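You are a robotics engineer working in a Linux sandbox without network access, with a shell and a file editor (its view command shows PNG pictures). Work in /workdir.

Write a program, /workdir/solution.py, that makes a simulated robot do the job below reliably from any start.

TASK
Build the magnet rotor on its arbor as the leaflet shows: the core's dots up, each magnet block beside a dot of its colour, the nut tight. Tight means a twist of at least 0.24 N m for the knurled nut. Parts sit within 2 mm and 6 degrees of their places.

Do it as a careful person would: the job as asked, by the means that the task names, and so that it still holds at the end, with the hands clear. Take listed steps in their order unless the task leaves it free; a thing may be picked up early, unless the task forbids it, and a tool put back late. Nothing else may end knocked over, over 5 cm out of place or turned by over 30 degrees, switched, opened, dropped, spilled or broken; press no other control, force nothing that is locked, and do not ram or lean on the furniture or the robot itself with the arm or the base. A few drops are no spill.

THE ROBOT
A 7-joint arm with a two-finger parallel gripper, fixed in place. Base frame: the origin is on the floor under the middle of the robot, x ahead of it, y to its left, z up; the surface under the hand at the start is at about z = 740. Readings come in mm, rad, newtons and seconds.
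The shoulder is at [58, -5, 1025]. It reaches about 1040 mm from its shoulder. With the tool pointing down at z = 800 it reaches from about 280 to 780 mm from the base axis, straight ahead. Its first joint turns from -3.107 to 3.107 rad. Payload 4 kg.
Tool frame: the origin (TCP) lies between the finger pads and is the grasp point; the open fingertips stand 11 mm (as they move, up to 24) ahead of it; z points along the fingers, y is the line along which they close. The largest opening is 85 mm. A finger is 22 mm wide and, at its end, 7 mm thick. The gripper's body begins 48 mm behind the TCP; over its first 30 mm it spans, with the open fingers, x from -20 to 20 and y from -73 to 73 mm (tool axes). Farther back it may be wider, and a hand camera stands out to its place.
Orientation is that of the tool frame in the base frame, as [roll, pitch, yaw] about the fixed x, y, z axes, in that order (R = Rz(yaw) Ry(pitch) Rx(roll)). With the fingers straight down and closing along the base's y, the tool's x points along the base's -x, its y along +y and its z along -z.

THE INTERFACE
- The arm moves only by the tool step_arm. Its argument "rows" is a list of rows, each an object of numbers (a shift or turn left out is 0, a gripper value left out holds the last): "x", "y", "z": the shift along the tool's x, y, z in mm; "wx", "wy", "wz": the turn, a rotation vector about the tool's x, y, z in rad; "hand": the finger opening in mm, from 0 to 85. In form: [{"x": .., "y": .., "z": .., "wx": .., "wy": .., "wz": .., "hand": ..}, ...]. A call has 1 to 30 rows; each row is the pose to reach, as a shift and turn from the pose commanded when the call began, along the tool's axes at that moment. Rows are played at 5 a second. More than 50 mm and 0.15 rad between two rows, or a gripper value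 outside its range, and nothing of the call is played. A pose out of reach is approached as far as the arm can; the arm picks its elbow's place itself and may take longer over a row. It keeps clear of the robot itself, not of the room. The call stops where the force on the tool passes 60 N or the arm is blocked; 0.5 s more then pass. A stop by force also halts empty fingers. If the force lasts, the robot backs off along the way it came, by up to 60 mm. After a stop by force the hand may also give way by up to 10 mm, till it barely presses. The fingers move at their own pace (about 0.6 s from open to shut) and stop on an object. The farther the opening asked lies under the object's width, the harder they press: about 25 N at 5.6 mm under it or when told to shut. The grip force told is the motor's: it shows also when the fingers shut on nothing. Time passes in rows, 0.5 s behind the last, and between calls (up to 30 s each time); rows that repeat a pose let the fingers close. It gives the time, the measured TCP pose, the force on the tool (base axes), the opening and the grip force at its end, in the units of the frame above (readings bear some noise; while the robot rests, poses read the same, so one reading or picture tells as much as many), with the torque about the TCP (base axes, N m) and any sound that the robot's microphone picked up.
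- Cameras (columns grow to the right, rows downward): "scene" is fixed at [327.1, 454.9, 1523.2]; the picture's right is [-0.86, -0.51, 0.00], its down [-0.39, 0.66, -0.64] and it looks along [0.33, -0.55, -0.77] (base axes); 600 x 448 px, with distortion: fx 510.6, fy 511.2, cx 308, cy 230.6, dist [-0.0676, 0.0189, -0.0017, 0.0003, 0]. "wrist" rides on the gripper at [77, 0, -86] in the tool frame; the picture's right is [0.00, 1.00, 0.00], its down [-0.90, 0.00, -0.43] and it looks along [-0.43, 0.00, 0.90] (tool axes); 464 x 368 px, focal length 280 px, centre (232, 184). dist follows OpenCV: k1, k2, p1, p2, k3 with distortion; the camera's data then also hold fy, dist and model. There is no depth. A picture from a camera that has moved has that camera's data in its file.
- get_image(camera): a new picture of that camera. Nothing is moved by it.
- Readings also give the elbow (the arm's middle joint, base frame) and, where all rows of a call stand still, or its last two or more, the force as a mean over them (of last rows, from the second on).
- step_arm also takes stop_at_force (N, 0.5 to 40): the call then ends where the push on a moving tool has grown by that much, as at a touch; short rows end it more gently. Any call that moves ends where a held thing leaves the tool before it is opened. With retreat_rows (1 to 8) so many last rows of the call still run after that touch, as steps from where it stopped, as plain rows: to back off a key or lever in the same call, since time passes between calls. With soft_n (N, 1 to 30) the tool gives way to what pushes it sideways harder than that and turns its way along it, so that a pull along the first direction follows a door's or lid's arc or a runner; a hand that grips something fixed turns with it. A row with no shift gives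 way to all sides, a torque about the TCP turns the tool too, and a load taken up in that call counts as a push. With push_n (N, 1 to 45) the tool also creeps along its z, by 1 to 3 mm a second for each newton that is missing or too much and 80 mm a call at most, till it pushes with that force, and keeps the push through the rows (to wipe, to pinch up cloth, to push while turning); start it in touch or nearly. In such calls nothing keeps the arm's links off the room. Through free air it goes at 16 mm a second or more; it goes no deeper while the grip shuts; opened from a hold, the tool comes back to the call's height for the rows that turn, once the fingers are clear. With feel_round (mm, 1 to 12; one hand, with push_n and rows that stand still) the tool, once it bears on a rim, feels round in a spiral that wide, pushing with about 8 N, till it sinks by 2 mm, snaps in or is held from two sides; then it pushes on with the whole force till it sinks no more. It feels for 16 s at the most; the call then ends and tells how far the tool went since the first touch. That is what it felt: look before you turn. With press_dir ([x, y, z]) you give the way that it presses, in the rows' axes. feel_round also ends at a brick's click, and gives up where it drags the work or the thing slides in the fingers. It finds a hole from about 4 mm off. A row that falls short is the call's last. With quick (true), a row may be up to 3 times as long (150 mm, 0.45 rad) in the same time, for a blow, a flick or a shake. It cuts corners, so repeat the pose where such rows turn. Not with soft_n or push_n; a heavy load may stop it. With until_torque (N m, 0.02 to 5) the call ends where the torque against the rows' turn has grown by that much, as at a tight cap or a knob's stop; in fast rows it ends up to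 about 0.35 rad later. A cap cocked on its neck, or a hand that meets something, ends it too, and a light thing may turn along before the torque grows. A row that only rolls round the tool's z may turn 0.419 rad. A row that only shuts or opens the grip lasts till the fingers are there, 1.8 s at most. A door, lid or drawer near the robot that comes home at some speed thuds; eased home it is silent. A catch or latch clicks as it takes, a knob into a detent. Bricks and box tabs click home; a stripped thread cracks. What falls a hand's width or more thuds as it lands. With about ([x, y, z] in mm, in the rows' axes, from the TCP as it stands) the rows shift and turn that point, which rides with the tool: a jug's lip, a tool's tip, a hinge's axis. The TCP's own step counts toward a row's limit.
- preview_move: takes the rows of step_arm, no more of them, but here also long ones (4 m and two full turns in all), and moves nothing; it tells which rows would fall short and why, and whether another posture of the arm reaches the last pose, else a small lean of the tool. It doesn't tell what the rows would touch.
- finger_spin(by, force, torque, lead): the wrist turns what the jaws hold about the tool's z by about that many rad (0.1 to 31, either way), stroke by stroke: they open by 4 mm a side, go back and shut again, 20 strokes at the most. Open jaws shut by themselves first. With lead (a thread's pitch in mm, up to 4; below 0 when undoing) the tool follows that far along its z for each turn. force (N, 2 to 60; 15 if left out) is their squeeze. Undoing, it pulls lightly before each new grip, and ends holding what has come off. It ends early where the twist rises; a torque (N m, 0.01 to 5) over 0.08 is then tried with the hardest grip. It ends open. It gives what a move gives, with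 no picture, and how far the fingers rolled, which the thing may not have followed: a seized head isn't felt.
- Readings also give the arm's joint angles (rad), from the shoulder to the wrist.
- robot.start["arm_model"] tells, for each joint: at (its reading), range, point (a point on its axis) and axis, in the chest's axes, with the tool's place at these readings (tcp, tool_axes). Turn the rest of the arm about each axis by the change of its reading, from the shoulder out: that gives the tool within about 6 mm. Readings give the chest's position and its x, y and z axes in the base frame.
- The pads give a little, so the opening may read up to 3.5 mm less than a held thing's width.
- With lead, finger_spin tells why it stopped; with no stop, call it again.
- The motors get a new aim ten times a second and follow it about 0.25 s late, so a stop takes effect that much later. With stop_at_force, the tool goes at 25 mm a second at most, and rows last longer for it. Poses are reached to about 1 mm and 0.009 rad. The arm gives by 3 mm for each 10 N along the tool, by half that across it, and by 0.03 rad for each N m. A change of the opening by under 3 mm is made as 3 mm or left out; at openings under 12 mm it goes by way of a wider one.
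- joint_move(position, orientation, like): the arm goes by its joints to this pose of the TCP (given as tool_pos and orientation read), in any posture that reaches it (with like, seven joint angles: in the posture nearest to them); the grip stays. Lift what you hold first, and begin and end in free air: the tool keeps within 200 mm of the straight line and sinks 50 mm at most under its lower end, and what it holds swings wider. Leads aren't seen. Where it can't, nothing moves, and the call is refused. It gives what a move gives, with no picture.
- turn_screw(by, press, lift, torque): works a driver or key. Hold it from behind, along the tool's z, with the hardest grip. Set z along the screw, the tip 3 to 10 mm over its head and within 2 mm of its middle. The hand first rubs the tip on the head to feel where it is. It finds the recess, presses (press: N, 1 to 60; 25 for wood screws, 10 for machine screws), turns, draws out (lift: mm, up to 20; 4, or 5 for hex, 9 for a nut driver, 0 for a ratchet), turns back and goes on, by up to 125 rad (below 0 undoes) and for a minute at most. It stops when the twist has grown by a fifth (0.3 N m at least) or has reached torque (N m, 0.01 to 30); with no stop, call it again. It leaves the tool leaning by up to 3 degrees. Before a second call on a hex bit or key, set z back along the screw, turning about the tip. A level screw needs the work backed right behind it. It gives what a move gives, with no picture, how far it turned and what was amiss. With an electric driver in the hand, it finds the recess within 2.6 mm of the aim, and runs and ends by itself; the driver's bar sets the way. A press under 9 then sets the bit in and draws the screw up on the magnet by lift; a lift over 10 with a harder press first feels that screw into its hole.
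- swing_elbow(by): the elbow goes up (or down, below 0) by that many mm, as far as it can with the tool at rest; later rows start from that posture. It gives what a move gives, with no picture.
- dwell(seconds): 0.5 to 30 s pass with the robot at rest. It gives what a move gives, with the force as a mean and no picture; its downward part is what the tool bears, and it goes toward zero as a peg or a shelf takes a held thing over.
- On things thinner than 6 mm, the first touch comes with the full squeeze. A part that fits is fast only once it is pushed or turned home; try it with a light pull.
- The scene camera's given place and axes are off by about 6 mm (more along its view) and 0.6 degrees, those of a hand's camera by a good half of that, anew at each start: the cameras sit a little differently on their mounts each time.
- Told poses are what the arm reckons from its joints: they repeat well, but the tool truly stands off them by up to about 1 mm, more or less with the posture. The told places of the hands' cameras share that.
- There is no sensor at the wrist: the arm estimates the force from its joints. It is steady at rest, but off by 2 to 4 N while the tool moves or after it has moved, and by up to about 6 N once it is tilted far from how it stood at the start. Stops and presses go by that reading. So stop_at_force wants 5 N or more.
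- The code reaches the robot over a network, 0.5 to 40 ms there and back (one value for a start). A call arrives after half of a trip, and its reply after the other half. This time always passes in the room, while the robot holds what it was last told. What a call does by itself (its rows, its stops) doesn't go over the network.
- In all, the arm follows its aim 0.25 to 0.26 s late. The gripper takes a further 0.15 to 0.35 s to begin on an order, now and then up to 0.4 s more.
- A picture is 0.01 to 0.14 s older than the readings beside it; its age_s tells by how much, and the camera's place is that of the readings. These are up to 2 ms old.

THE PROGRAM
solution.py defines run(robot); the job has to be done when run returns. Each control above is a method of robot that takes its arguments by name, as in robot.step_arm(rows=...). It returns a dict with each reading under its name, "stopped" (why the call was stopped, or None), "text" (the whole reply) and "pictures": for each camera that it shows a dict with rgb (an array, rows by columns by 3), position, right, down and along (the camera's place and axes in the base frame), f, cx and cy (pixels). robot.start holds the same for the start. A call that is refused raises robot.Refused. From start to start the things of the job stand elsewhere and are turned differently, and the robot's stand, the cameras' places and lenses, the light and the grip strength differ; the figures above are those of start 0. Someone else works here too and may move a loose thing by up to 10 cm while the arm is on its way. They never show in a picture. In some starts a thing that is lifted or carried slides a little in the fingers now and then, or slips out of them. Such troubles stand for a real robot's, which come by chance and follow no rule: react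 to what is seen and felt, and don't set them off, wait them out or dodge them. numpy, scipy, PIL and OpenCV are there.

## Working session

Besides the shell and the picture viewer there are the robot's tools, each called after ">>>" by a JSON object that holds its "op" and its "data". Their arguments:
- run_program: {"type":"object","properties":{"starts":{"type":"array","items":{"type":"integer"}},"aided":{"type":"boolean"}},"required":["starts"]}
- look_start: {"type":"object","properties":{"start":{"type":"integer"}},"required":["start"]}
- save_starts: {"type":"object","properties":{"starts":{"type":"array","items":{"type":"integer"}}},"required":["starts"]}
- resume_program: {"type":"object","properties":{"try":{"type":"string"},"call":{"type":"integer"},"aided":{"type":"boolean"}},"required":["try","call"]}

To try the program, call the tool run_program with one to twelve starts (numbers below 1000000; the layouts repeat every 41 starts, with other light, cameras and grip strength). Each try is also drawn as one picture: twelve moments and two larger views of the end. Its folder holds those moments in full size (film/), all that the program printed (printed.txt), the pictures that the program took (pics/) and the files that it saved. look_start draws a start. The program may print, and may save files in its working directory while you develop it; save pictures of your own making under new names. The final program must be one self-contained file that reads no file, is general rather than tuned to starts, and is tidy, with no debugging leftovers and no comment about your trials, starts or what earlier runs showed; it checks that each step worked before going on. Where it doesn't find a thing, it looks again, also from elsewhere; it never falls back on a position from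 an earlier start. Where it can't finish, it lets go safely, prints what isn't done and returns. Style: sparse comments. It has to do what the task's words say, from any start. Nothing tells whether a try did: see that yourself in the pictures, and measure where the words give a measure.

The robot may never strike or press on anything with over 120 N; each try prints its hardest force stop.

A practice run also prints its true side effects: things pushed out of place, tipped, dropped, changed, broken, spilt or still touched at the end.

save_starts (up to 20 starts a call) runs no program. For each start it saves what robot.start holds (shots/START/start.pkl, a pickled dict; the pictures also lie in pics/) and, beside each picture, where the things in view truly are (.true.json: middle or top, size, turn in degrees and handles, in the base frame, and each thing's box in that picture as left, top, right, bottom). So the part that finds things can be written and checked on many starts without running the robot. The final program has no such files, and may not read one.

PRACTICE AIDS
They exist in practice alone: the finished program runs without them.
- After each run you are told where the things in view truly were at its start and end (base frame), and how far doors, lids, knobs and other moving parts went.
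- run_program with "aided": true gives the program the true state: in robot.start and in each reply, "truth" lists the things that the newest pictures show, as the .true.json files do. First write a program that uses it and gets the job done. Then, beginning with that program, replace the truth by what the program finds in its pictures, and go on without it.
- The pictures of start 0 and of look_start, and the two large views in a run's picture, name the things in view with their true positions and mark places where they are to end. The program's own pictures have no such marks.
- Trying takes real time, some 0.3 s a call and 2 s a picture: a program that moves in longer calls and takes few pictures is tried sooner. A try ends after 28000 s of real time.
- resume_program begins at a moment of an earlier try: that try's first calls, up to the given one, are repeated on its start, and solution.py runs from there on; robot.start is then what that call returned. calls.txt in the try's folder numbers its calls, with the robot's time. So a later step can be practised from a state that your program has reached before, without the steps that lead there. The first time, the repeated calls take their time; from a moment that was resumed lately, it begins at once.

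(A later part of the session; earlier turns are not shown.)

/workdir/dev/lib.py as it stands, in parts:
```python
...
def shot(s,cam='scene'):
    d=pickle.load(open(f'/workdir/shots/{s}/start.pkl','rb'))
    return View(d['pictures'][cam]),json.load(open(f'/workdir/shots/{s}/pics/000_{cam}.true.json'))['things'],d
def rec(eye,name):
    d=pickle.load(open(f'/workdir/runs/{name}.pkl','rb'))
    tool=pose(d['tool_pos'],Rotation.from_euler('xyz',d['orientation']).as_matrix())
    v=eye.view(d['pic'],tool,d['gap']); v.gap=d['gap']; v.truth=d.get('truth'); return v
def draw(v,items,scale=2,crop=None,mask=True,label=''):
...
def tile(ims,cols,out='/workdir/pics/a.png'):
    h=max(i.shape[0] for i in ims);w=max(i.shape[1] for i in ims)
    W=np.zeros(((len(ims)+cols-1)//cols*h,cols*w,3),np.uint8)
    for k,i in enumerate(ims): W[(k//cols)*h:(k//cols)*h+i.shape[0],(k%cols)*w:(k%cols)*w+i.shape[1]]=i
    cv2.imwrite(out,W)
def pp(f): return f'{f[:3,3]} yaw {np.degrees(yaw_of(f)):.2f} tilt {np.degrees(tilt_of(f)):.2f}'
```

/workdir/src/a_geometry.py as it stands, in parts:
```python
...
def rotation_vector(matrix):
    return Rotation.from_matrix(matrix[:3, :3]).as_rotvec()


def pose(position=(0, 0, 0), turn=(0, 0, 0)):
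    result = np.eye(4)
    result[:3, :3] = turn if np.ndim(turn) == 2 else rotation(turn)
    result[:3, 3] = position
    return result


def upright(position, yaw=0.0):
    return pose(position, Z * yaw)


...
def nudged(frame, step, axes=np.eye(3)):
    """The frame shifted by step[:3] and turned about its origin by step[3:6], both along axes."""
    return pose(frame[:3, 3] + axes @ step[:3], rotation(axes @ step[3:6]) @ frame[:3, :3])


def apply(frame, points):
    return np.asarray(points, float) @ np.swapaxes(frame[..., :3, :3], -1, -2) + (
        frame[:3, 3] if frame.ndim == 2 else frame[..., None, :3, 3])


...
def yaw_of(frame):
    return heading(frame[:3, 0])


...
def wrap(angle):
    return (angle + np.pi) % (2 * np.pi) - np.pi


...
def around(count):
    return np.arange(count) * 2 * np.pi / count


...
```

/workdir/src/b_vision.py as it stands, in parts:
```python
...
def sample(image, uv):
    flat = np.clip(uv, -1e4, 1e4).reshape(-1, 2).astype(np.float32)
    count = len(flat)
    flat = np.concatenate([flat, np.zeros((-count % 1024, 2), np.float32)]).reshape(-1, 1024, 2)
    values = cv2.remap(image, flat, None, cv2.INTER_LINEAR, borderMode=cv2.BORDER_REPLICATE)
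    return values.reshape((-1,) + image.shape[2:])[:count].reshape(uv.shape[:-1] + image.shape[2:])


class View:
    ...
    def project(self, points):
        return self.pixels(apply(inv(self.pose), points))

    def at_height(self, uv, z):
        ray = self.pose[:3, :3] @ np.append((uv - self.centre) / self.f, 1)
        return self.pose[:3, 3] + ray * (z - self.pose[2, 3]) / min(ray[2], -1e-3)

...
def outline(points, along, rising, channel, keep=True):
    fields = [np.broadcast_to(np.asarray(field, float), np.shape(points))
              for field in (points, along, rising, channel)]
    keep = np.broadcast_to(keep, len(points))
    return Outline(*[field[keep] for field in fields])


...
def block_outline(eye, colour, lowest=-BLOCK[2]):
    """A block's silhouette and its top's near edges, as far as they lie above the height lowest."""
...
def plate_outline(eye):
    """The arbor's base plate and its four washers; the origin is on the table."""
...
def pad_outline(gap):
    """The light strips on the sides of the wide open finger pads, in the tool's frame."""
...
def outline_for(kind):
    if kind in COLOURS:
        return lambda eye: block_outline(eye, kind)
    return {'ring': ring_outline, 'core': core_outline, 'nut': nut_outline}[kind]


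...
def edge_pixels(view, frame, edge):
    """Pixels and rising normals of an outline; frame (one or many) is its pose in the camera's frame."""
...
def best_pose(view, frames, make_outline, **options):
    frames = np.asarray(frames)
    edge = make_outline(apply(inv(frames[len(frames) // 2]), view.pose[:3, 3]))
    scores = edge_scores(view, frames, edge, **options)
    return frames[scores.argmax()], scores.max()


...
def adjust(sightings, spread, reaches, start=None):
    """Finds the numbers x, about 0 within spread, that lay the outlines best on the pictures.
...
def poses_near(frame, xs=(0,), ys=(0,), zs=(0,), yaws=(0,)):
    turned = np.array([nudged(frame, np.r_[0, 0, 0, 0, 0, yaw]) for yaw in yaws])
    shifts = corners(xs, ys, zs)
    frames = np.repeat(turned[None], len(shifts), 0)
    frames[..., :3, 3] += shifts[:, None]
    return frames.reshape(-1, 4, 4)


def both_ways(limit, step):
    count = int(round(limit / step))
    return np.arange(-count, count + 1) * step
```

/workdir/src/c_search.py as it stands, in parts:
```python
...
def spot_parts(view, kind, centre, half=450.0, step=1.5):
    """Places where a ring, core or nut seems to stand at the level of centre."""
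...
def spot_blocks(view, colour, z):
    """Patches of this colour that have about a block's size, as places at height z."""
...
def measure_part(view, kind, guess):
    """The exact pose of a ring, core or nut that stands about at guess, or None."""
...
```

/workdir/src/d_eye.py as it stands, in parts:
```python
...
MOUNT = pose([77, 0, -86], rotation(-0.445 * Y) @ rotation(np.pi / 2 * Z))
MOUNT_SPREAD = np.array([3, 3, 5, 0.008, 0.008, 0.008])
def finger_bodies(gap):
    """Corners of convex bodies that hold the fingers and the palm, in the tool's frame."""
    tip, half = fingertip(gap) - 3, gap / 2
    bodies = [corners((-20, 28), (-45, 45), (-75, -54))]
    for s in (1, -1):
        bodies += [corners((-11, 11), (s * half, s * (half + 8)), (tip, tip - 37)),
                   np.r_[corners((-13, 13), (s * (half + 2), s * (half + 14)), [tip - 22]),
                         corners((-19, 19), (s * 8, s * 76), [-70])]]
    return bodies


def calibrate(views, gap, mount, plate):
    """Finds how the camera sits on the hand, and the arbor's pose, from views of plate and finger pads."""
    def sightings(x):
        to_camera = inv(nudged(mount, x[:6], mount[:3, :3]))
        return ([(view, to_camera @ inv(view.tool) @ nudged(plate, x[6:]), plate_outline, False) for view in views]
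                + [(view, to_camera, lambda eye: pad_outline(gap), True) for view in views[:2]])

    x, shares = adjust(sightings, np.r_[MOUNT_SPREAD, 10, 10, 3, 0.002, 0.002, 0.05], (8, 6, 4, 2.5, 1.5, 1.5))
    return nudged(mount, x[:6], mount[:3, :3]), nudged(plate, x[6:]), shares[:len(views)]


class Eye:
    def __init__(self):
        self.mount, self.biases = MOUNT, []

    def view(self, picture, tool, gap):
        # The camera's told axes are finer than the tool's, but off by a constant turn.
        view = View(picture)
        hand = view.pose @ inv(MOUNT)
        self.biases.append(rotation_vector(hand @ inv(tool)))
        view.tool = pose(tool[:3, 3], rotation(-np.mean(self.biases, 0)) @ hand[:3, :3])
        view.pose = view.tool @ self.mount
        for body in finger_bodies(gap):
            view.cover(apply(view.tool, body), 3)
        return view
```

View /workdir/pics/a.png

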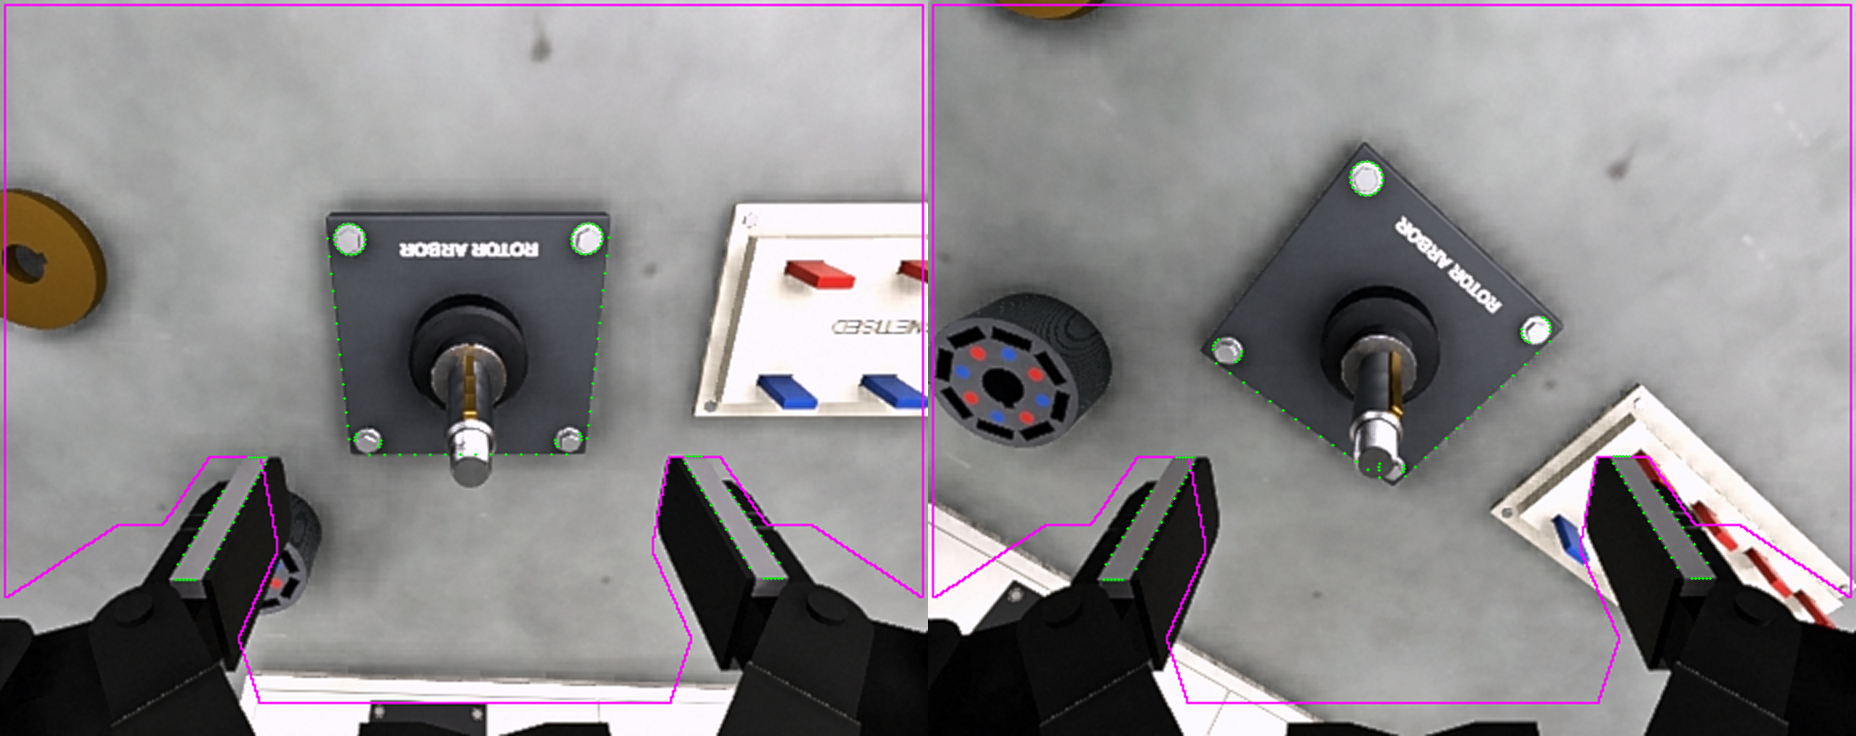

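```bash
cd /workdir; python3 - <<'E'
import re
s=open('src/d_eye.py').read()
old=s[s.index('def calibrate'):s.index('class Eye')]
new='''def rough_mount(view, gap):
    """The camera's place on the hand, as the open finger pads show it."""
    span = both_ways(12, 1.0)
    tool, _ = best_pose(view, poses_near(view.pose @ inv(MOUNT), span, span, span), lambda eye: pad_outline(gap),
                        held=True)
    return inv(tool) @ view.pose


def calibrate(views, gap, plate):
    """Finds how the camera sits on the hand, and the arbor's pose, from views of plate and finger pads."""
    def sightings(x):
        to_camera = inv(nudged(MOUNT, x[:6], MOUNT[:3, :3]))
        return ([(view, to_camera @ inv(view.tool) @ nudged(plate, x[6:]), plate_outline, False) for view in views]
                + [(view, to_camera, lambda eye: pad_outline(gap), True) for view in views[:2]])

    start = np.r_[(inv(MOUNT) @ inv(views[0].tool) @ views[0].pose)[:3, 3], np.zeros(9)]
    x, shares = adjust(sightings, np.r_[MOUNT_SPREAD, 10, 10, 3, 0.002, 0.002, 0.05], (5, 4, 3, 2, 1.5, 1.5), start)
    return nudged(MOUNT, x[:6], MOUNT[:3, :3]), nudged(plate, x[6:]), shares[:len(views)]


'''
open('src/d_eye.py','w').write(s.replace(old,new))
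E
cd dev; cat > t2.py <<'E'
from lib import *
for run,sets,A in (('005_start4',[['a_0','a_1','a_3','a_4','a_5','a_6','a_7','a_far'],['a_0','a_3','a_5'],['a_1','a_4','a_6','a_far'],['a_3','a_5','a_7'],['at_0','at_1','at_2','at_3','at_4','at_5','at_6','at_7']],[640,0,740]),('004_start0',[['arb','arb90','arbm90','arb_far']],[690,-50,740])):
  for names in sets:
    eye=Eye(); v=rec(eye,run+'/'+names[0]); t=time.time(); eye.mount=rough_mount(v,v.gap); print((inv(MOUNT)@eye.mount)[:3,3],time.time()-t)
    vs=[rec(eye,run+'/'+n) for n in names]
    m,p,sh=calibrate(vs,vs[0].gap,upright(np.array(A)+[1,-2,0]))
    d=inv(MOUNT)@m
    print('  ',d[:3,3],rotation_vector(d)*1000,pp(p),np.round(sh,2),round(time.time()-t,2))
    if len(names)==8 and names[0]=='a_0': np.save('mount4.npy',m)
    if run[2]=='4': np.save('mount0.npy',m)
out=[];ims=[]
for s in range(40):
    _,_,d=shot(s,'wrist'); eye=Eye()
    tool=pose(d['tool_pos'],Rotation.from_euler('xyz',d['orientation']).as_matrix())
    v=eye.view(d['pictures']['wrist'],tool,d['finger_gap']); eye.mount=rough_mount(v,d['finger_gap']); v=eye.view(d['pictures']['wrist'],tool,d['finger_gap'])
    f,sh=fit(v,v.tool,lambda e:pad_outline(d['finger_gap']),[2,2,2,.005,.005,.005],held=True)
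    print(s,(inv(MOUNT)@eye.mount)[:3,3],round(sh,2),end=' | ')
    if s<20: ims.append(draw(v,[(v.tool,lambda e:pad_outline(d['finger_gap']))],1,(50,190,414,368)))
tile(ims,4)
E
python3 t2.py
```

```text
[-2.01  0.78 -6.27] 0.3480372428894043
   [-2.66  0.55 -6.2 ] [-0.52  3.98  0.92] [639.86  -0.36 739.7 ] yaw 0.06 tilt 0.02 [0.97 0.93 0.93 0.94 0.85 0.97 0.91 0.96] 0.5
[-2.01  0.78 -6.27] 0.334674596786499
   [-2.54  0.51 -6.17] [-0.75  3.43  1.82] [639.86  -0.34 739.62] yaw -0.02 tilt 0.05 [0.96 0.93 0.85] 0.5
[-2.26  0.83 -6.26] 0.2966792583465576
   [-2.65  0.6  -6.21] [0.01 3.81 0.8 ] [639.78  -0.48 739.72] yaw 0.08 tilt 0.03 [0.93 0.94 0.96 0.97] 0.38
[-2.26  0.83 -6.26] 0.25684189796447754
   [-2.43  0.52 -6.15] [-0.54  2.73  2.32] [639.84  -0.27 739.55] yaw 0.00 tilt 0.02 [0.93 0.85 0.91] 0.33
[-2.    1.02 -6.  ] 0.27156782150268555
   [-2.58  0.61 -6.13] [0.26 3.31 1.05] [639.86  -0.25 739.5 ] yaw 0.03 tilt 0.07 [0.94 0.92 0.91 0.87 0.99 0.93 0.92 0.97] 0.44
[0.97 2.44 5.11] 0.3177144527435303
   [1.   2.07 5.08] [-4.92 -0.24 -0.32] [689.52 -50.16 739.64] yaw 0.12 tilt 0.10 [0.96 0.99 0.9  0.98] 0.4
0 [1.01 2.79 5.76] 0.99 | 1 [-2.    4.35 -6.79] 1.0 | 2 [ 1.   -0.38  3.14] 1.0 | 3 [-0.   -1.76  1.37] 1.0 | 4 [-2.01  0.78 -6.27] 1.0 | 5 [-0.    0.47  1.33] 0.99 | 6 [-1.01  1.26 -4.94] 1.0 | 7 [-1.   -2.54  7.65] 1.0 | 8 [0.01 1.37 1.76] 1.0 | 9 [1.   4.51 2.15] 1.0 | 10 [-0.01  2.75  3.53] 1.0 | 11 [-3.    0.86 -1.81] 1.0 | 12 [-4.01 -1.72  3.61] 0.96 | 13 [-5.    2.37  6.66] 1.0 | 14 [-0.01 -1.24  4.95] 1.0 | 15 [4.01 0.54 5.8 ] 0.99 | 16 [3.   0.89 0.43] 1.0 | 17 [-2.   -0.9  -0.43] 0.99 | 18 [ 2.    1.76 -1.37] 1.0 | 19 [1.   1.42 4.  ] 1.0 | 20 [3.   0.95 2.66] 1.0 | 21 [-3.    1.29 -2.71] 1.0 | 22 [1.   0.97 4.9 ] 1.0 | 23 [-1.   -1.38 -1.76] 1.0 | 24 [2.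   2.75 3.52] 1.0 | 25 [-3.    1.38  1.76] 0.92 | 26 [4.02 5.02 5.71] 1.0 | 27 [ 0.99 -1.84 -3.1 ] 1.0 | 28 [-1.    2.28  2.19] 0.97 | 29 [-3.    0.91  0.43] 1.0 | 30 [ 0.01  2.62 -3.18] 1.0 | 31 [ 3.   -2.24  0.04] 1.0 | 32 [ 4.   -1.38 -1.77] 1.0 | 33 [2.   0.47 1.33] 1.0 | 34 [ 1.01  2.97 -8.55] 1.0 | 35 [-0.  0. -0.] 1.0 | 36 [ 2.   -3.01  6.32] 1.0 | 37 [-3.    2.32  4.43] 1.0 | 38 [-4.    0.94  2.66] 1.0 | 39 [-1.01  3.88 -8.12] 1.0 | 
```

View /workdir/pics/a.png

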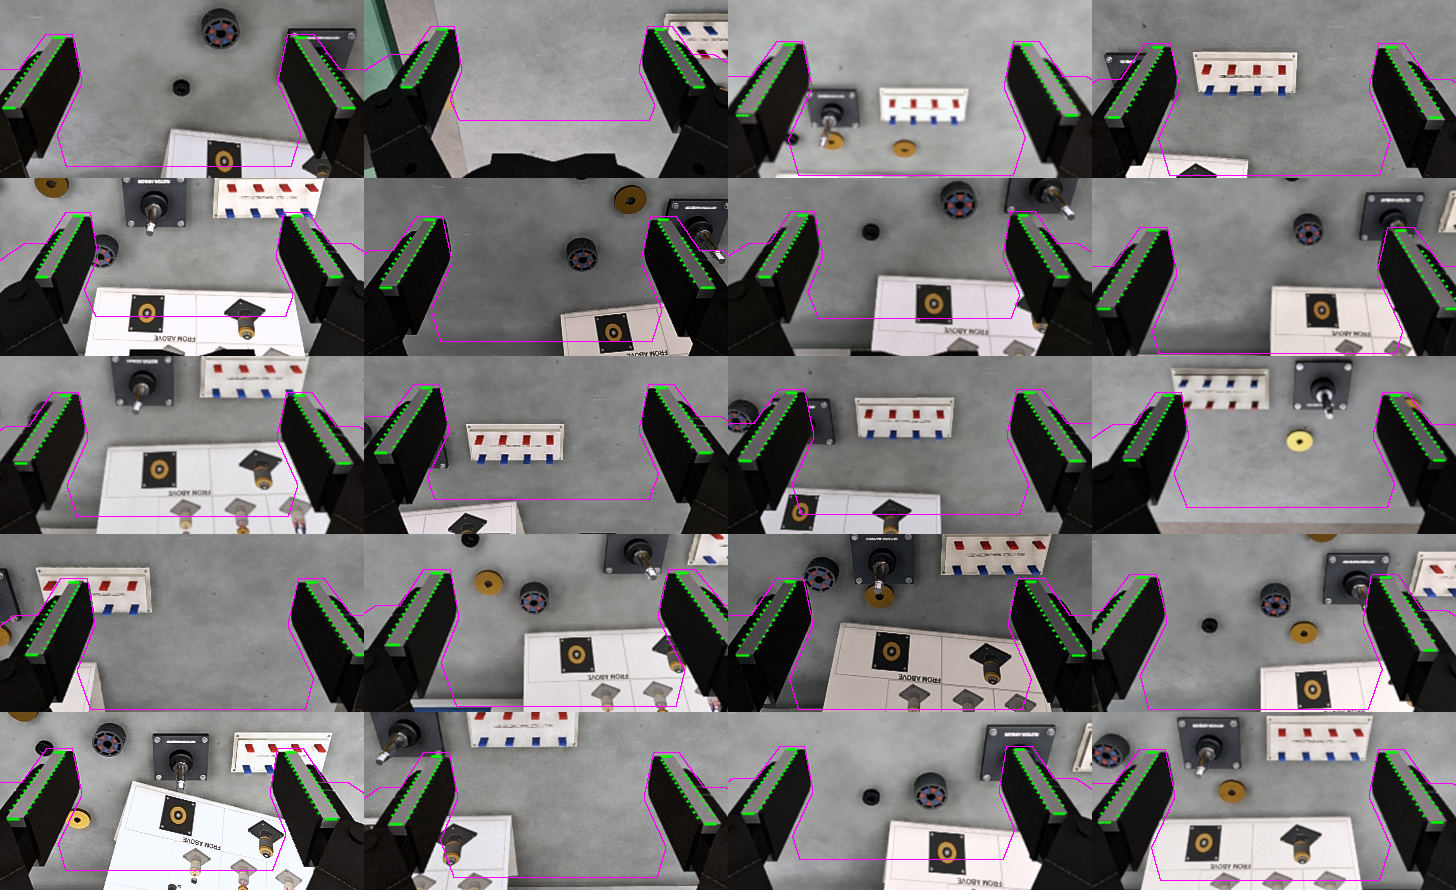

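```bash
cd /workdir; sed -i 's/bodies = \[corners((-20, 28), (-45, 45), (-75, -54))\]/bodies = [corners((-20, 28), (-45, 45), (-85, -64))]/' src/d_eye.py
cat >> src/c_search.py <<'E'


def measure_block(view, colour, guess, lowest):
    """The exact pose of a block that stands about at guess and is seen down to lowest, or None."""
    def shape(eye):
        return block_outline(eye, colour, lowest)

    scale = view.f / norm(view.pose[:3, 3] - guess[:3, 3])
    rough = [best_pose(view, poses_near(upright(guess[:3, 3], yaw), both_ways(6, 1), both_ways(6, 1)), shape,
                       width=max(1.2, 0.9 * scale), full=50) for yaw in around(48)[:24]]
    frame, share = fit(view, max(rough, key=lambda found: found[1])[0], shape, [2, 2, 0.3, 0.004, 0.004, 0.1],
                       (2.5, 2, 1.5, 1.5))
    return frame if share > 0.55 else None
E
cd dev; cat > t3.py <<'E'
from lib import *
ims=[]
def crop(v,f,r=60):
    u=v.project(f[:3,3]).round().astype(int); u=np.clip(u,r,[464-r,368-r]); return (u[0]-r,u[1]-r,u[0]+r,u[1]+r)
for run,names,mount in (('007_start4',['r_above','r_pre','c_above','c_pre'],4),('009_start4',['r_far','r_pre','n_far','n_above','n_pre','n2_above','n2_pre'],4),('004_start0',['core','core_far','corev','nut','ring','ring_far','ring_far2','arb_far'],0),('005_start4',['a_far','a_5'],4)):
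    eye=Eye(); eye.mount=np.load(f'mount{mount}.npy')
    T=shot(mount)[1]
    for n in names:
        v=rec(eye,run+'/'+n)
        c=v.at_height(v.centre,740)
        for kind,name in (('ring','end ring'),('core','rotor core'),('nut','knurled nut')):
            for sg in spot_parts(v,kind,c,300):
                f=measure_part(v,kind,sg.pose)
                tr=min((t for t in T if t['name']==name),key=lambda t:norm(t['centre']-sg.pose[:3,3]))
                e=tr['centre']-sg.pose[:3,3]
                if f is None:
                    if norm(e)<15 or sg.score>0.9: print(n,kind,'score',round(sg.score,2),'err',e,'NOFIT')
                    continue
                print(n,kind,'score',round(sg.score,2),'spot err',e.round(1),'fit err',(tr['centre']-f[:3,3]).round(2),'yaw',round(np.degrees(wrap(yaw_of(f)-np.radians(tr['yaw']))),2))
                ims.append(draw(v,[(f,outline_for(kind))],1.5,crop(v,f,68),label=n))
tile(ims,7)
E
python3 t3.py
```

```text
r_above ring score 0.98 spot err [-0.5  1.1  0. ] fit err [ 0.15  0.27 -0.4 ] yaw -0.18
r_above core score 1.05 spot err [ 1.5 -0.4  0. ] fit err [ 0.54 -0.78  0.57] yaw -0.26
r_above nut score 1.14 err [ 116.99 -337.43    0.  ] NOFIT
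r_pre ring score 0.95 spot err [-0.8  0.8  0. ] fit err [ 0.04  0.62 -0.5 ] yaw 0.77
c_above core score 1.11 spot err [ 0.2 -0.5  0. ] fit err [ 0.17 -0.71  0.35] yaw -0.25
c_above nut score 1.06 err [ 109.73 -331.52    0.  ] NOFIT
c_pre core score 1.03 spot err [-0.3 -0.2  0. ] fit err [ 0.21 -0.2   0.18] yaw -0.26
r_far ring score 0.98 spot err [-0.4 -0.5  0. ] fit err [-0.19 -0.29 -0.09] yaw 0.25
r_far nut score 1.55 spot err [-0.4 -4.5  0. ] fit err [ 0.33  0.28 -0.06] yaw -126.0
r_pre ring score 0.94 spot err [-1.2 -0.7  0. ] fit err [-0.12 -0.53 -0.34] yaw 0.58
n_far nut score 1.54 spot err [-1.3  0.3  0. ] fit err [0.27 0.48 0.03] yaw -126.0
n_above nut score 1.53 spot err [-5.7  1.2  0. ] fit err [ 0.26  0.51 -0.  ] yaw -126.0
n_pre nut score 1.42 spot err [-4.8  0.4  0. ] fit err [ 0.21  0.27 -0.35] yaw -126.0
n2_above nut score 1.47 spot err [ 137.3 -144.6    0. ] fit err [ 142.71 -144.11   -0.23] yaw -126.0
n2_pre nut score 1.21 spot err [ 136.4 -145.     0. ] fit err [ 142.43 -144.1    -0.61] yaw -126.0
core core score 1.13 spot err [-0.1  0.7  0. ] fit err [ 0.18  0.41 -0.  ] yaw 0.48
core nut score 1.34 spot err [ 4.9 -2.8  0. ] fit err [0.84 0.09 0.13] yaw 38.0
core_far ring score 0.85 spot err [0.5 1.4 0. ] fit err [ 0.35  0.54 -0.27] yaw -0.16
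core_far core score 1.26 spot err [0.5 0.4 0. ] fit err [0.01 0.4  0.36] yaw 0.42
core_far nut score 1.52 spot err [ 2.5 -1.6  0. ] fit err [1.04 0.13 0.02] yaw 38.0
corev core score 1.04 spot err [0.6 0.4 0. ] fit err [-0.01  0.56  0.18] yaw 0.44
nut core score 0.71 spot err [-0.3  0.2  0. ] fit err [-0.03  0.89  0.12] yaw 0.52
nut nut score 1.53 spot err [ 1.7 -1.8  0. ] fit err [ 0.89  0.55 -0.24] yaw 38.0
ring ring score 0.81 spot err [0.8 0.1 0. ] fit err [0.12 0.1  0.07] yaw 0.85
ring_far ring score 0.86 spot err [ 1.7 -0.6  0. ] fit err [ 0.68 -0.28  0.35] yaw 2.25
ring_far2 ring score 0.85 spot err [ 1.8 -0.6  0. ] fit err [ 1.   -0.06  0.31] yaw 4.0
arb_far ring score 0.92 spot err [-0.1  0.8  0. ] fit err [-0.18  0.18  0.07] yaw 0.3
arb_far ring score 0.74 spot err [ 2.4 -0.2  0. ] fit err [ 0.95 -0.17  0.41] yaw 1.06
arb_far core score 1.31 spot err [-0.1 -0.2  0. ] fit err [-0.44  0.39  0.68] yaw 0.48
arb_far nut score 1.53 spot err [ 0.4 -3.7  0. ] fit err [ 0.33 -0.28  0.08] yaw 38.0
arb_far nut score 1.27 err [-197.55 -281.2     0.  ] NOFIT
a_far ring score 0.95 spot err [ 0.7 -1.1  0. ] fit err [-0.33  0.31  0.54] yaw -0.35
a_far core score 1.02 spot err [-0.3  0.4  0. ] fit err [-0.13  0.29  0.14] yaw -0.14
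a_5 ring score 0.67 spot err [ 5.5 -2.5  0. ] fit err [-0.24  0.39 -0.08] yaw 3.99
a_5 core score 1.08 spot err [-0.   0.5  0. ] fit err [ 0.23 -0.05 -0.01] yaw -0.09
```

View /workdir/pics/a.png

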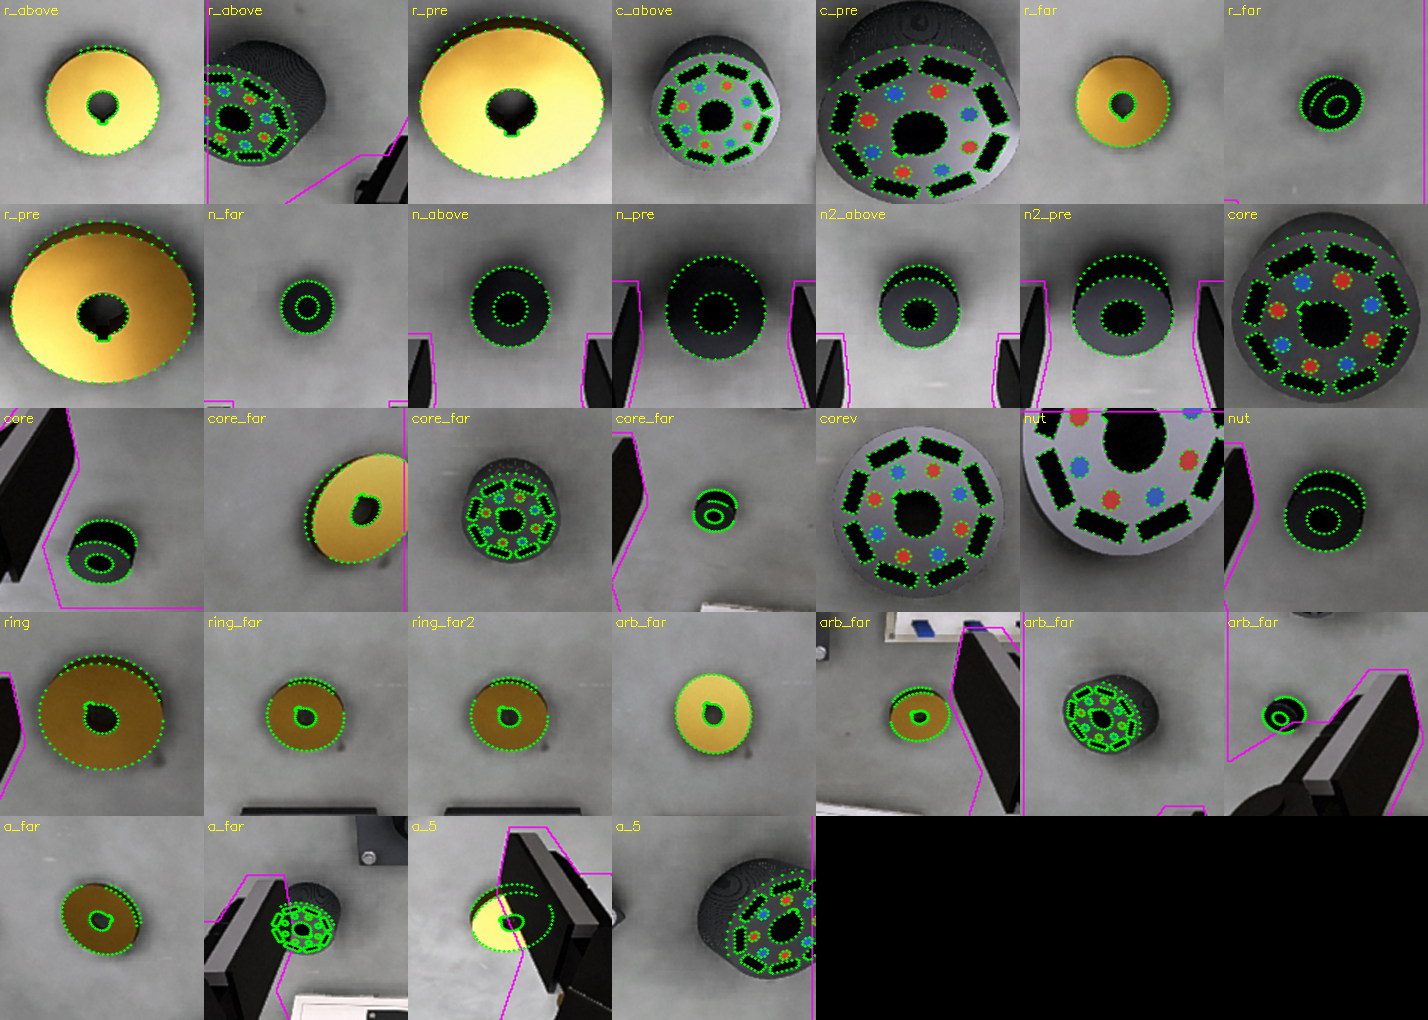

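```bash
cd /workdir/dev; cat > t4.py <<'E'
from lib import *
ims=[]
def crop(v,f,r=60):
    u=v.project(f[:3,3]).round().astype(int); u=np.clip(u,r,[464-r,368-r]); return (u[0]-r,u[1]-r,u[0]+r,u[1]+r)
for run,names,mount in (('005_start4',['t_0','t_2','t_far'],4),('008_start4',['m_above','m_pre','n_above'],4),('004_start0',['tray'],0)):
    eye=Eye(); eye.mount=np.load(f'mount{mount}.npy')
    T=shot(mount)[1]
    for n in names:
        v=rec(eye,run+'/'+n); t=time.time(); o=[];it=[]
        for c in COLOURS:
            for sg in spot_blocks(v,c,763):
                f=measure_block(v,c,upright(sg.pose[:3,3]-4*Z),-5)
                tr=min((t for t in T if t['name']=='magnet block'),key=lambda t:norm(t['centre']-sg.pose[:3,3]))
                e=tr['centre']-sg.pose[:3,3]
                o.append(f'{c} {sg.score:.0f} {e[:2].round(1)} '+('NOFIT' if f is None else f"{(tr['centre']-f[:3,3]).round(2)} {np.degrees(wrap(2*yaw_of(f))/2):.1f}"))
                if f is not None: it.append((f,lambda e,c=c:block_outline(e,c,-5)))
        print(n,v.tool[:3,3],round(time.time()-t,2),*o,sep='\n   ')
        if n in('t_2','m_above','m_pre','tray'): ims.append(draw(v,it,1.6,label=n))
tile(ims,2)
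E
python3 t4.py
```

```text
t_0
   [630.5 190.9 854.5]
   0.7
   red 113 [ 0.8 -0.9] [ 0.03 -0.22  0.03] 9.6
   red 108 [ 0.6 -0.6] [0.03 0.07 0.02] 5.7
   red 116 [ 0.4 -0.4] [0.1  0.16 0.02] 6.4
   red 123 [ 0.5 -0.6] [0.1  0.32 0.02] 5.4
   blue 110 [-0.5 -1. ] [ 1.66 -0.48  0.03] -22.9
   blue 104 [-0.4 -1. ] [0.21 0.37 0.03] -3.7
   blue 105 [-0.4 -0.8] [0.22 0.74 0.03] -3.9
   blue 125 [-0.3 -1.9] [0.35 0.4  0.03] -2.8
t_2
   [592.7 176.5 809.8]
   0.77
   red 284 [ 0.2 -0.2] [0.03 0.1  0.1 ] 4.6
   red 206 [ 0.3 -0.3] [ 0.13 -0.03  0.09] 2.4
   red 175 [ 0.2 -0.2] [ 0.29 -0.32  0.11] 1.0
   red 215 [ 0.3 -0.1] [-0.1  -0.49  0.1 ] -2.1
   blue 215 [ 0.8 -1. ] [0.57 0.54 0.06] 6.8
   blue 121 [ 0.9 -1.1] [0.2  0.3  0.04] 5.2
   blue 137 [0.7 0.3] [ 0.   -0.92  0.05] -3.3
   blue 91 [ 1.3 -0.2] [ 0.29 -0.46  0.12] -5.9
t_far
   [601.4 181.3 909.2]
   0.7
   red 157 [-0.1 -0.1] [-0.24 -0.25  0.04] 1.1
   red 146 [-0.  -0.1] [-0.16 -0.42  0.06] -2.6
   red 151 [-0.1 -0. ] [0.17 0.08 0.03] -4.6
   red 163 [-0. -0.] [0.45 0.62 0.01] -5.4
   blue 192 [-0.3 -0.2] [ 0.23 -0.29  0.04] -0.9
   blue 178 [-0.2 -0.3] [ 0.18 -0.12  0.04] 0.2
   blue 176 [-0.3 -0.4] [-0.36 -0.13  0.02] 10.8
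   blue 192 [-0.2 -0.5] [0.67 0.52 0.03] -10.9
m_above
   [604.6 131.8 813.4]
   0.59
   red 214 [ 0.3 -0.4] [0.14 0.04 0.08] 3.1
   red 186 [ 0.2 -0.2] [ 0.6  -0.36  0.13] -0.0
   red 203 [-2.2  6.6] [-4.17  3.2  -0.  ] -26.2
   red 283 [ 0.3 -0.1] [0.13 0.82 0.05] 1.3
   blue 194 [ 1.4 -1. ] [0.23 0.84 0.05] 2.5
   blue 115 [ 1.6 -1.2] [ 0.32 -0.19  0.05] 6.7
   blue 123 [ 0.9 -0.2] [ 0.2  -0.29  0.13] -0.8
m_pre
   [605.  132.5 788.2]
   0.55
   red 363 [ 0.4 -0.3] [-0.02  0.63  0.11] 1.8
   red 238 [ 0.2 -0.7] [ 0.35 -0.11  0.17] 1.4
   red 215 [ 0.1 -0.1] [ 0.58 -0.18  0.19] 0.0
   blue 181 [1.2 1.3] [0.21 0.2  0.01] 4.8
   blue 160 [ 1.1 -1.1] [ 0.09 -0.23  0.06] 7.4
   blue 138 [ 0.7 -0. ] [ 0.02 -0.25  0.22] -0.3
n_above
   [604.4 176.9 814.4]
   0.51
   red 132 [ 0.  -0.4] [ 0.17 -0.35  0.02] -0.6
   red 101 [-0.1  0.3] [ 0.1  -0.17  0.08] 0.3
   red 110 [-0.1 -0.1] [ 0.03 -0.7   0.02] 0.7
   blue 302 [-0.2 -0.2] [-0.2  -0.01  0.13] 3.5
   blue 212 [-0.3  0.2] [ 0.25 -0.23  0.16] 1.0
   blue 199 [-0.2  0. ] [ 0.34 -0.69  0.1 ] 2.9
tray
   [466.4  91.2 850.5]
   0.0
```

View /workdir/pics/a.png

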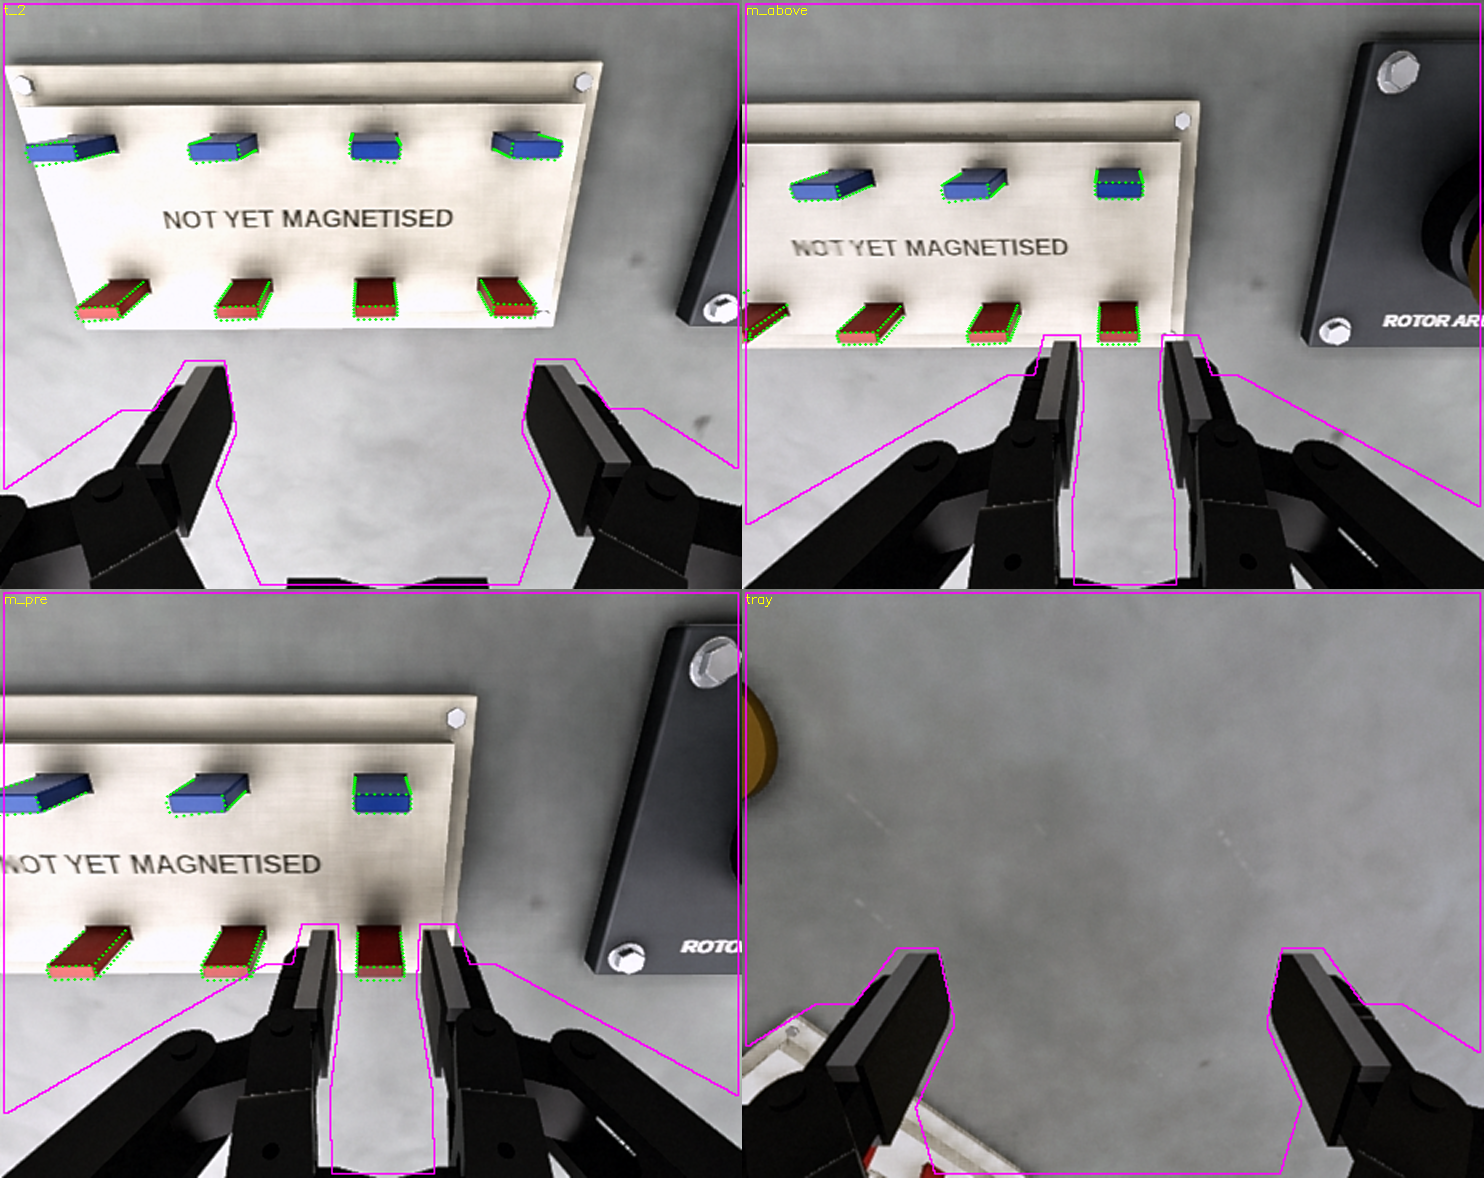

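```bash
cd /workdir/dev; cat > t5.py <<'E'
from lib import *
ims=[]
def crop(v,f,r=60):
    u=v.project(f[:3,3]).round().astype(int); u=np.clip(u,r,[464-r,368-r]); return (u[0]-r,u[1]-r,u[0]+r,u[1]+r)
eye=Eye(); eye.mount=np.load('mount4.npy')
for n,c,p in (('008_start4/m_above','red',[605,132.3,759]),('008_start4/m_pre','red',[605,132.3,759]),('008_start4/m_pre','blue',[655,132.3,759]),('008_start4/m_pre','red',[605,177.3,759]),('005_start4/t_0','red',[605,177.3,759]),('005_start4/t_2','blue',[655,177.3,759])):
    v=rec(eye,n); f=upright(np.array(p)+[-.15,-.25,-.3])
    ims.append(draw(v,[(f@upright(Z*5),lambda e:block_outline(e+Z*5,c,-5)._replace(points=block_outline(e+Z*5,c,-5).points-5*Z))],8,crop(v,f@upright(Z*5),26),mask=False,label=n))
for n,c in (('009_start4/m0_over','red'),('009_start4/m1_over','blue'),('008_start4/m_lift','red')):
    v=rec(eye,n); f=v.tool@pose([0,0,30],np.pi*X)
    ims.append(draw(v,[(f,outline_for(c))],6,crop(v,f,34),mask=False,label=n))
tile(ims,3)
E
python3 t5.py
```

```text
(no output)
```

View /workdir/pics/a.png

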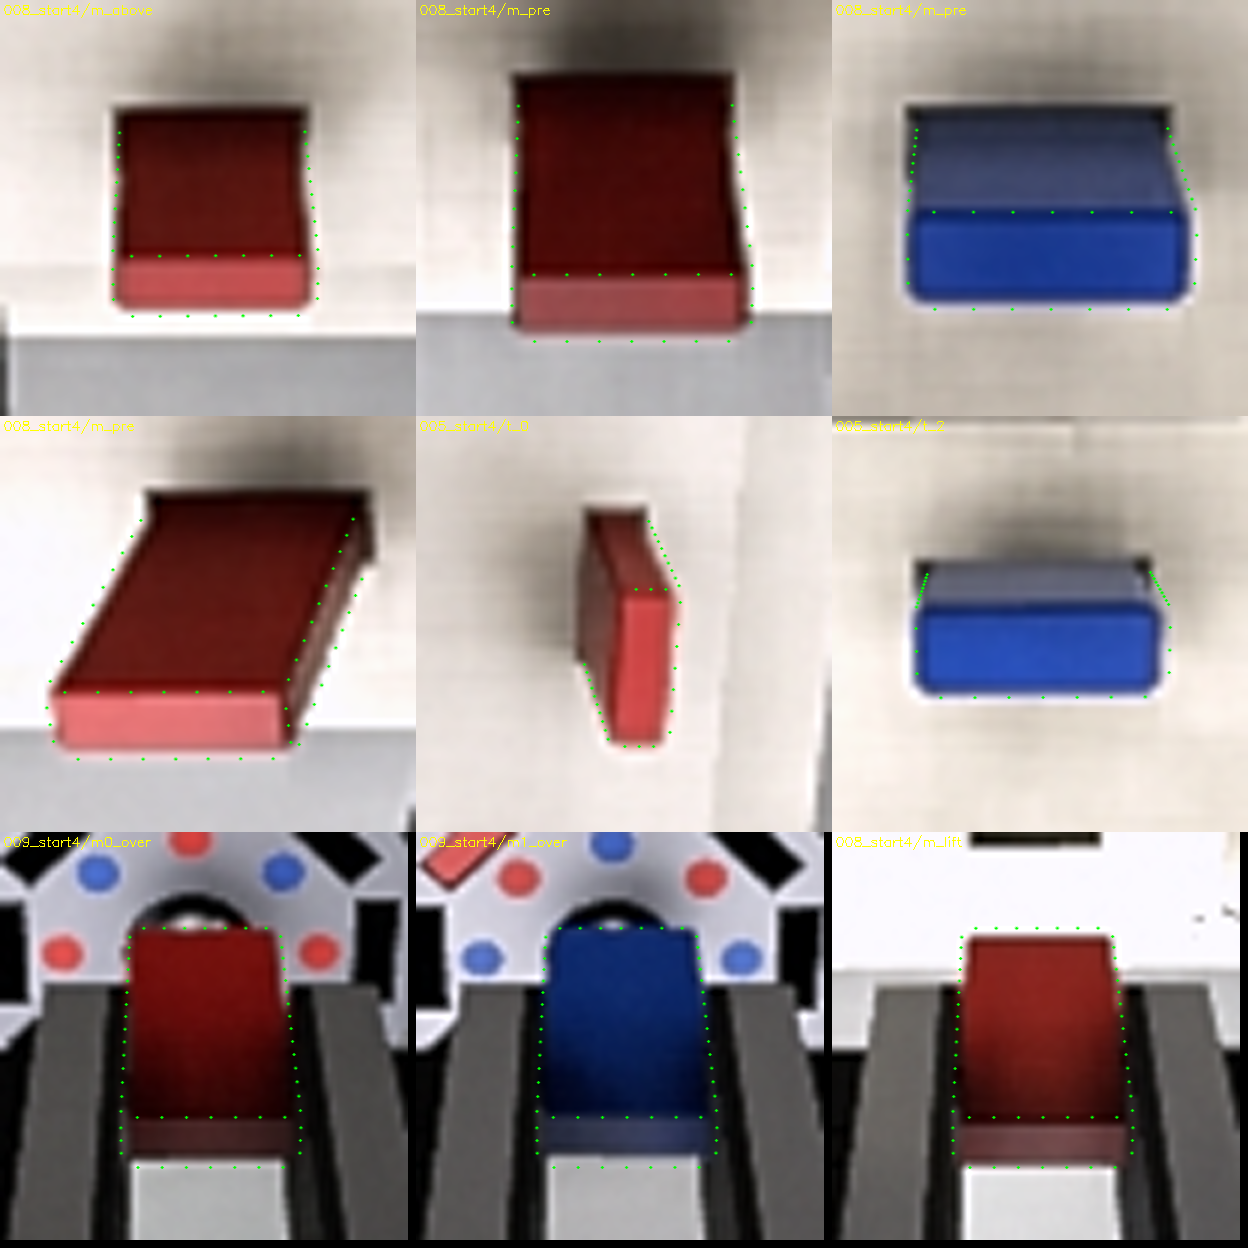

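```bash
cd /workdir/dev; cat > t6.py <<'E'
from lib import *
eye=Eye(); eye.mount=np.load('mount4.npy')
def edges(v,f,e,gamma):
    uv,nrm=edge_pixels(v,inv(v.pose)@f,e)
    steps=np.arange(-4,4.1,0.25)
    img=(255*(v.rgb/255).clip(0)**gamma).astype(np.float32)
    tr=uv[:,None]+steps[:,None]*nrm[:,None]
    prof=sample(img,tr); raw=sample(v.rgb,tr).mean(-1)
    sl=norm(gaussian_filter1d(prof,2.2,axis=1,order=1),axis=-1)
    sl[:,np.abs(steps)>2.2]=0
    k=sl.argmax(1); r=np.arange(len(k)); a,b,c=sl[r,k-1],sl[r,k],sl[r,k+1]
    off=steps[k]+0.125*(a-c)/np.minimum(a-2*b+c,-1e-6)
    ok=(sample(v.open,uv)>.99)&(a>0)&(c>0)
    return off[ok],raw[ok,4],raw[ok,-5]
B=[(c,np.array([x,y,759.])+[-.15,-.25,-.3]) for c,x in (('red',605),('blue',655)) for y in (132.3,177.3,222.3,267.3)]
for gamma in (1,1.6,2.2,3):
    R=[]
    for n in ['005_start4/t_%d'%i for i in range(6)]+['008_start4/m_above','008_start4/m_pre']:
        v=rec(eye,n)
        for c,p in B:
            f=upright(p); e=block_outline(apply(inv(f),v.pose[:3,3]),c,3)
            e=outline(*e,e.channel.any(1))
            R.append(np.array(edges(v,f,e,gamma)).T)
    R=np.concatenate(R)
    print('gamma',gamma,len(R),[(lo,int(m.sum()),round(float(np.median(R[m,0])),2),round(float(R[m,0].std()),2)) for lo,hi in((80,150),(150,190),(190,215),(215,235),(235,300)) for m in [(R[:,1]>lo)&(R[:,1]<=hi)] if m.sum()>5])
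    R=[]
    for n in ['005_start4/a_%d'%i for i in (0,1,5,6,7)]+['005_start4/at_%d'%i for i in range(8)]:
        v=rec(eye,n); f=upright([639.85,-.3,739.65]); e=plate_outline(apply(inv(f),v.pose[:3,3]))
        for sel in (np.abs(e.points[:,2]-10)<.1,np.abs(e.points[:,2]-10)>.1):
            o=edges(v,f,outline(*e,sel),gamma); R.append([np.median(x) for x in o])
    R=np.array(R); print('  plate',np.median(R[::2],0),'washer',np.median(R[1::2],0))
E
python3 t6.py
```

```text
gamma 1 1335 [(80, 96, 0.57, 0.43), (150, 266, 0.58, 0.54), (190, 212, 0.51, 0.53), (215, 293, 0.45, 0.46), (235, 468, 0.63, 0.39)]
  plate [ -0.03  76.05 119.07] washer [ -0.05  71.71 193.81]
gamma 1.6 1335 [(80, 97, 0.45, 0.46), (150, 265, 0.49, 0.54), (190, 211, 0.42, 0.54), (215, 293, 0.34, 0.46), (235, 469, 0.55, 0.38)]
  plate [ -0.01  76.06 119.09] washer [  0.02  71.8  194.89]
gamma 2.2 1334 [(80, 97, 0.39, 0.5), (150, 264, 0.46, 0.54), (190, 211, 0.38, 0.55), (215, 293, 0.29, 0.46), (235, 469, 0.51, 0.38)]
  plate [  0.01  76.06 119.07] washer [  0.06  71.8  194.89]
gamma 3 1330 [(80, 94, 0.43, 0.61), (150, 264, 0.51, 0.56), (190, 209, 0.32, 0.56), (215, 294, 0.26, 0.45), (235, 469, 0.45, 0.37)]
  plate [  0.02  76.21 119.07] washer [  0.14  72.03 196.88]
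```

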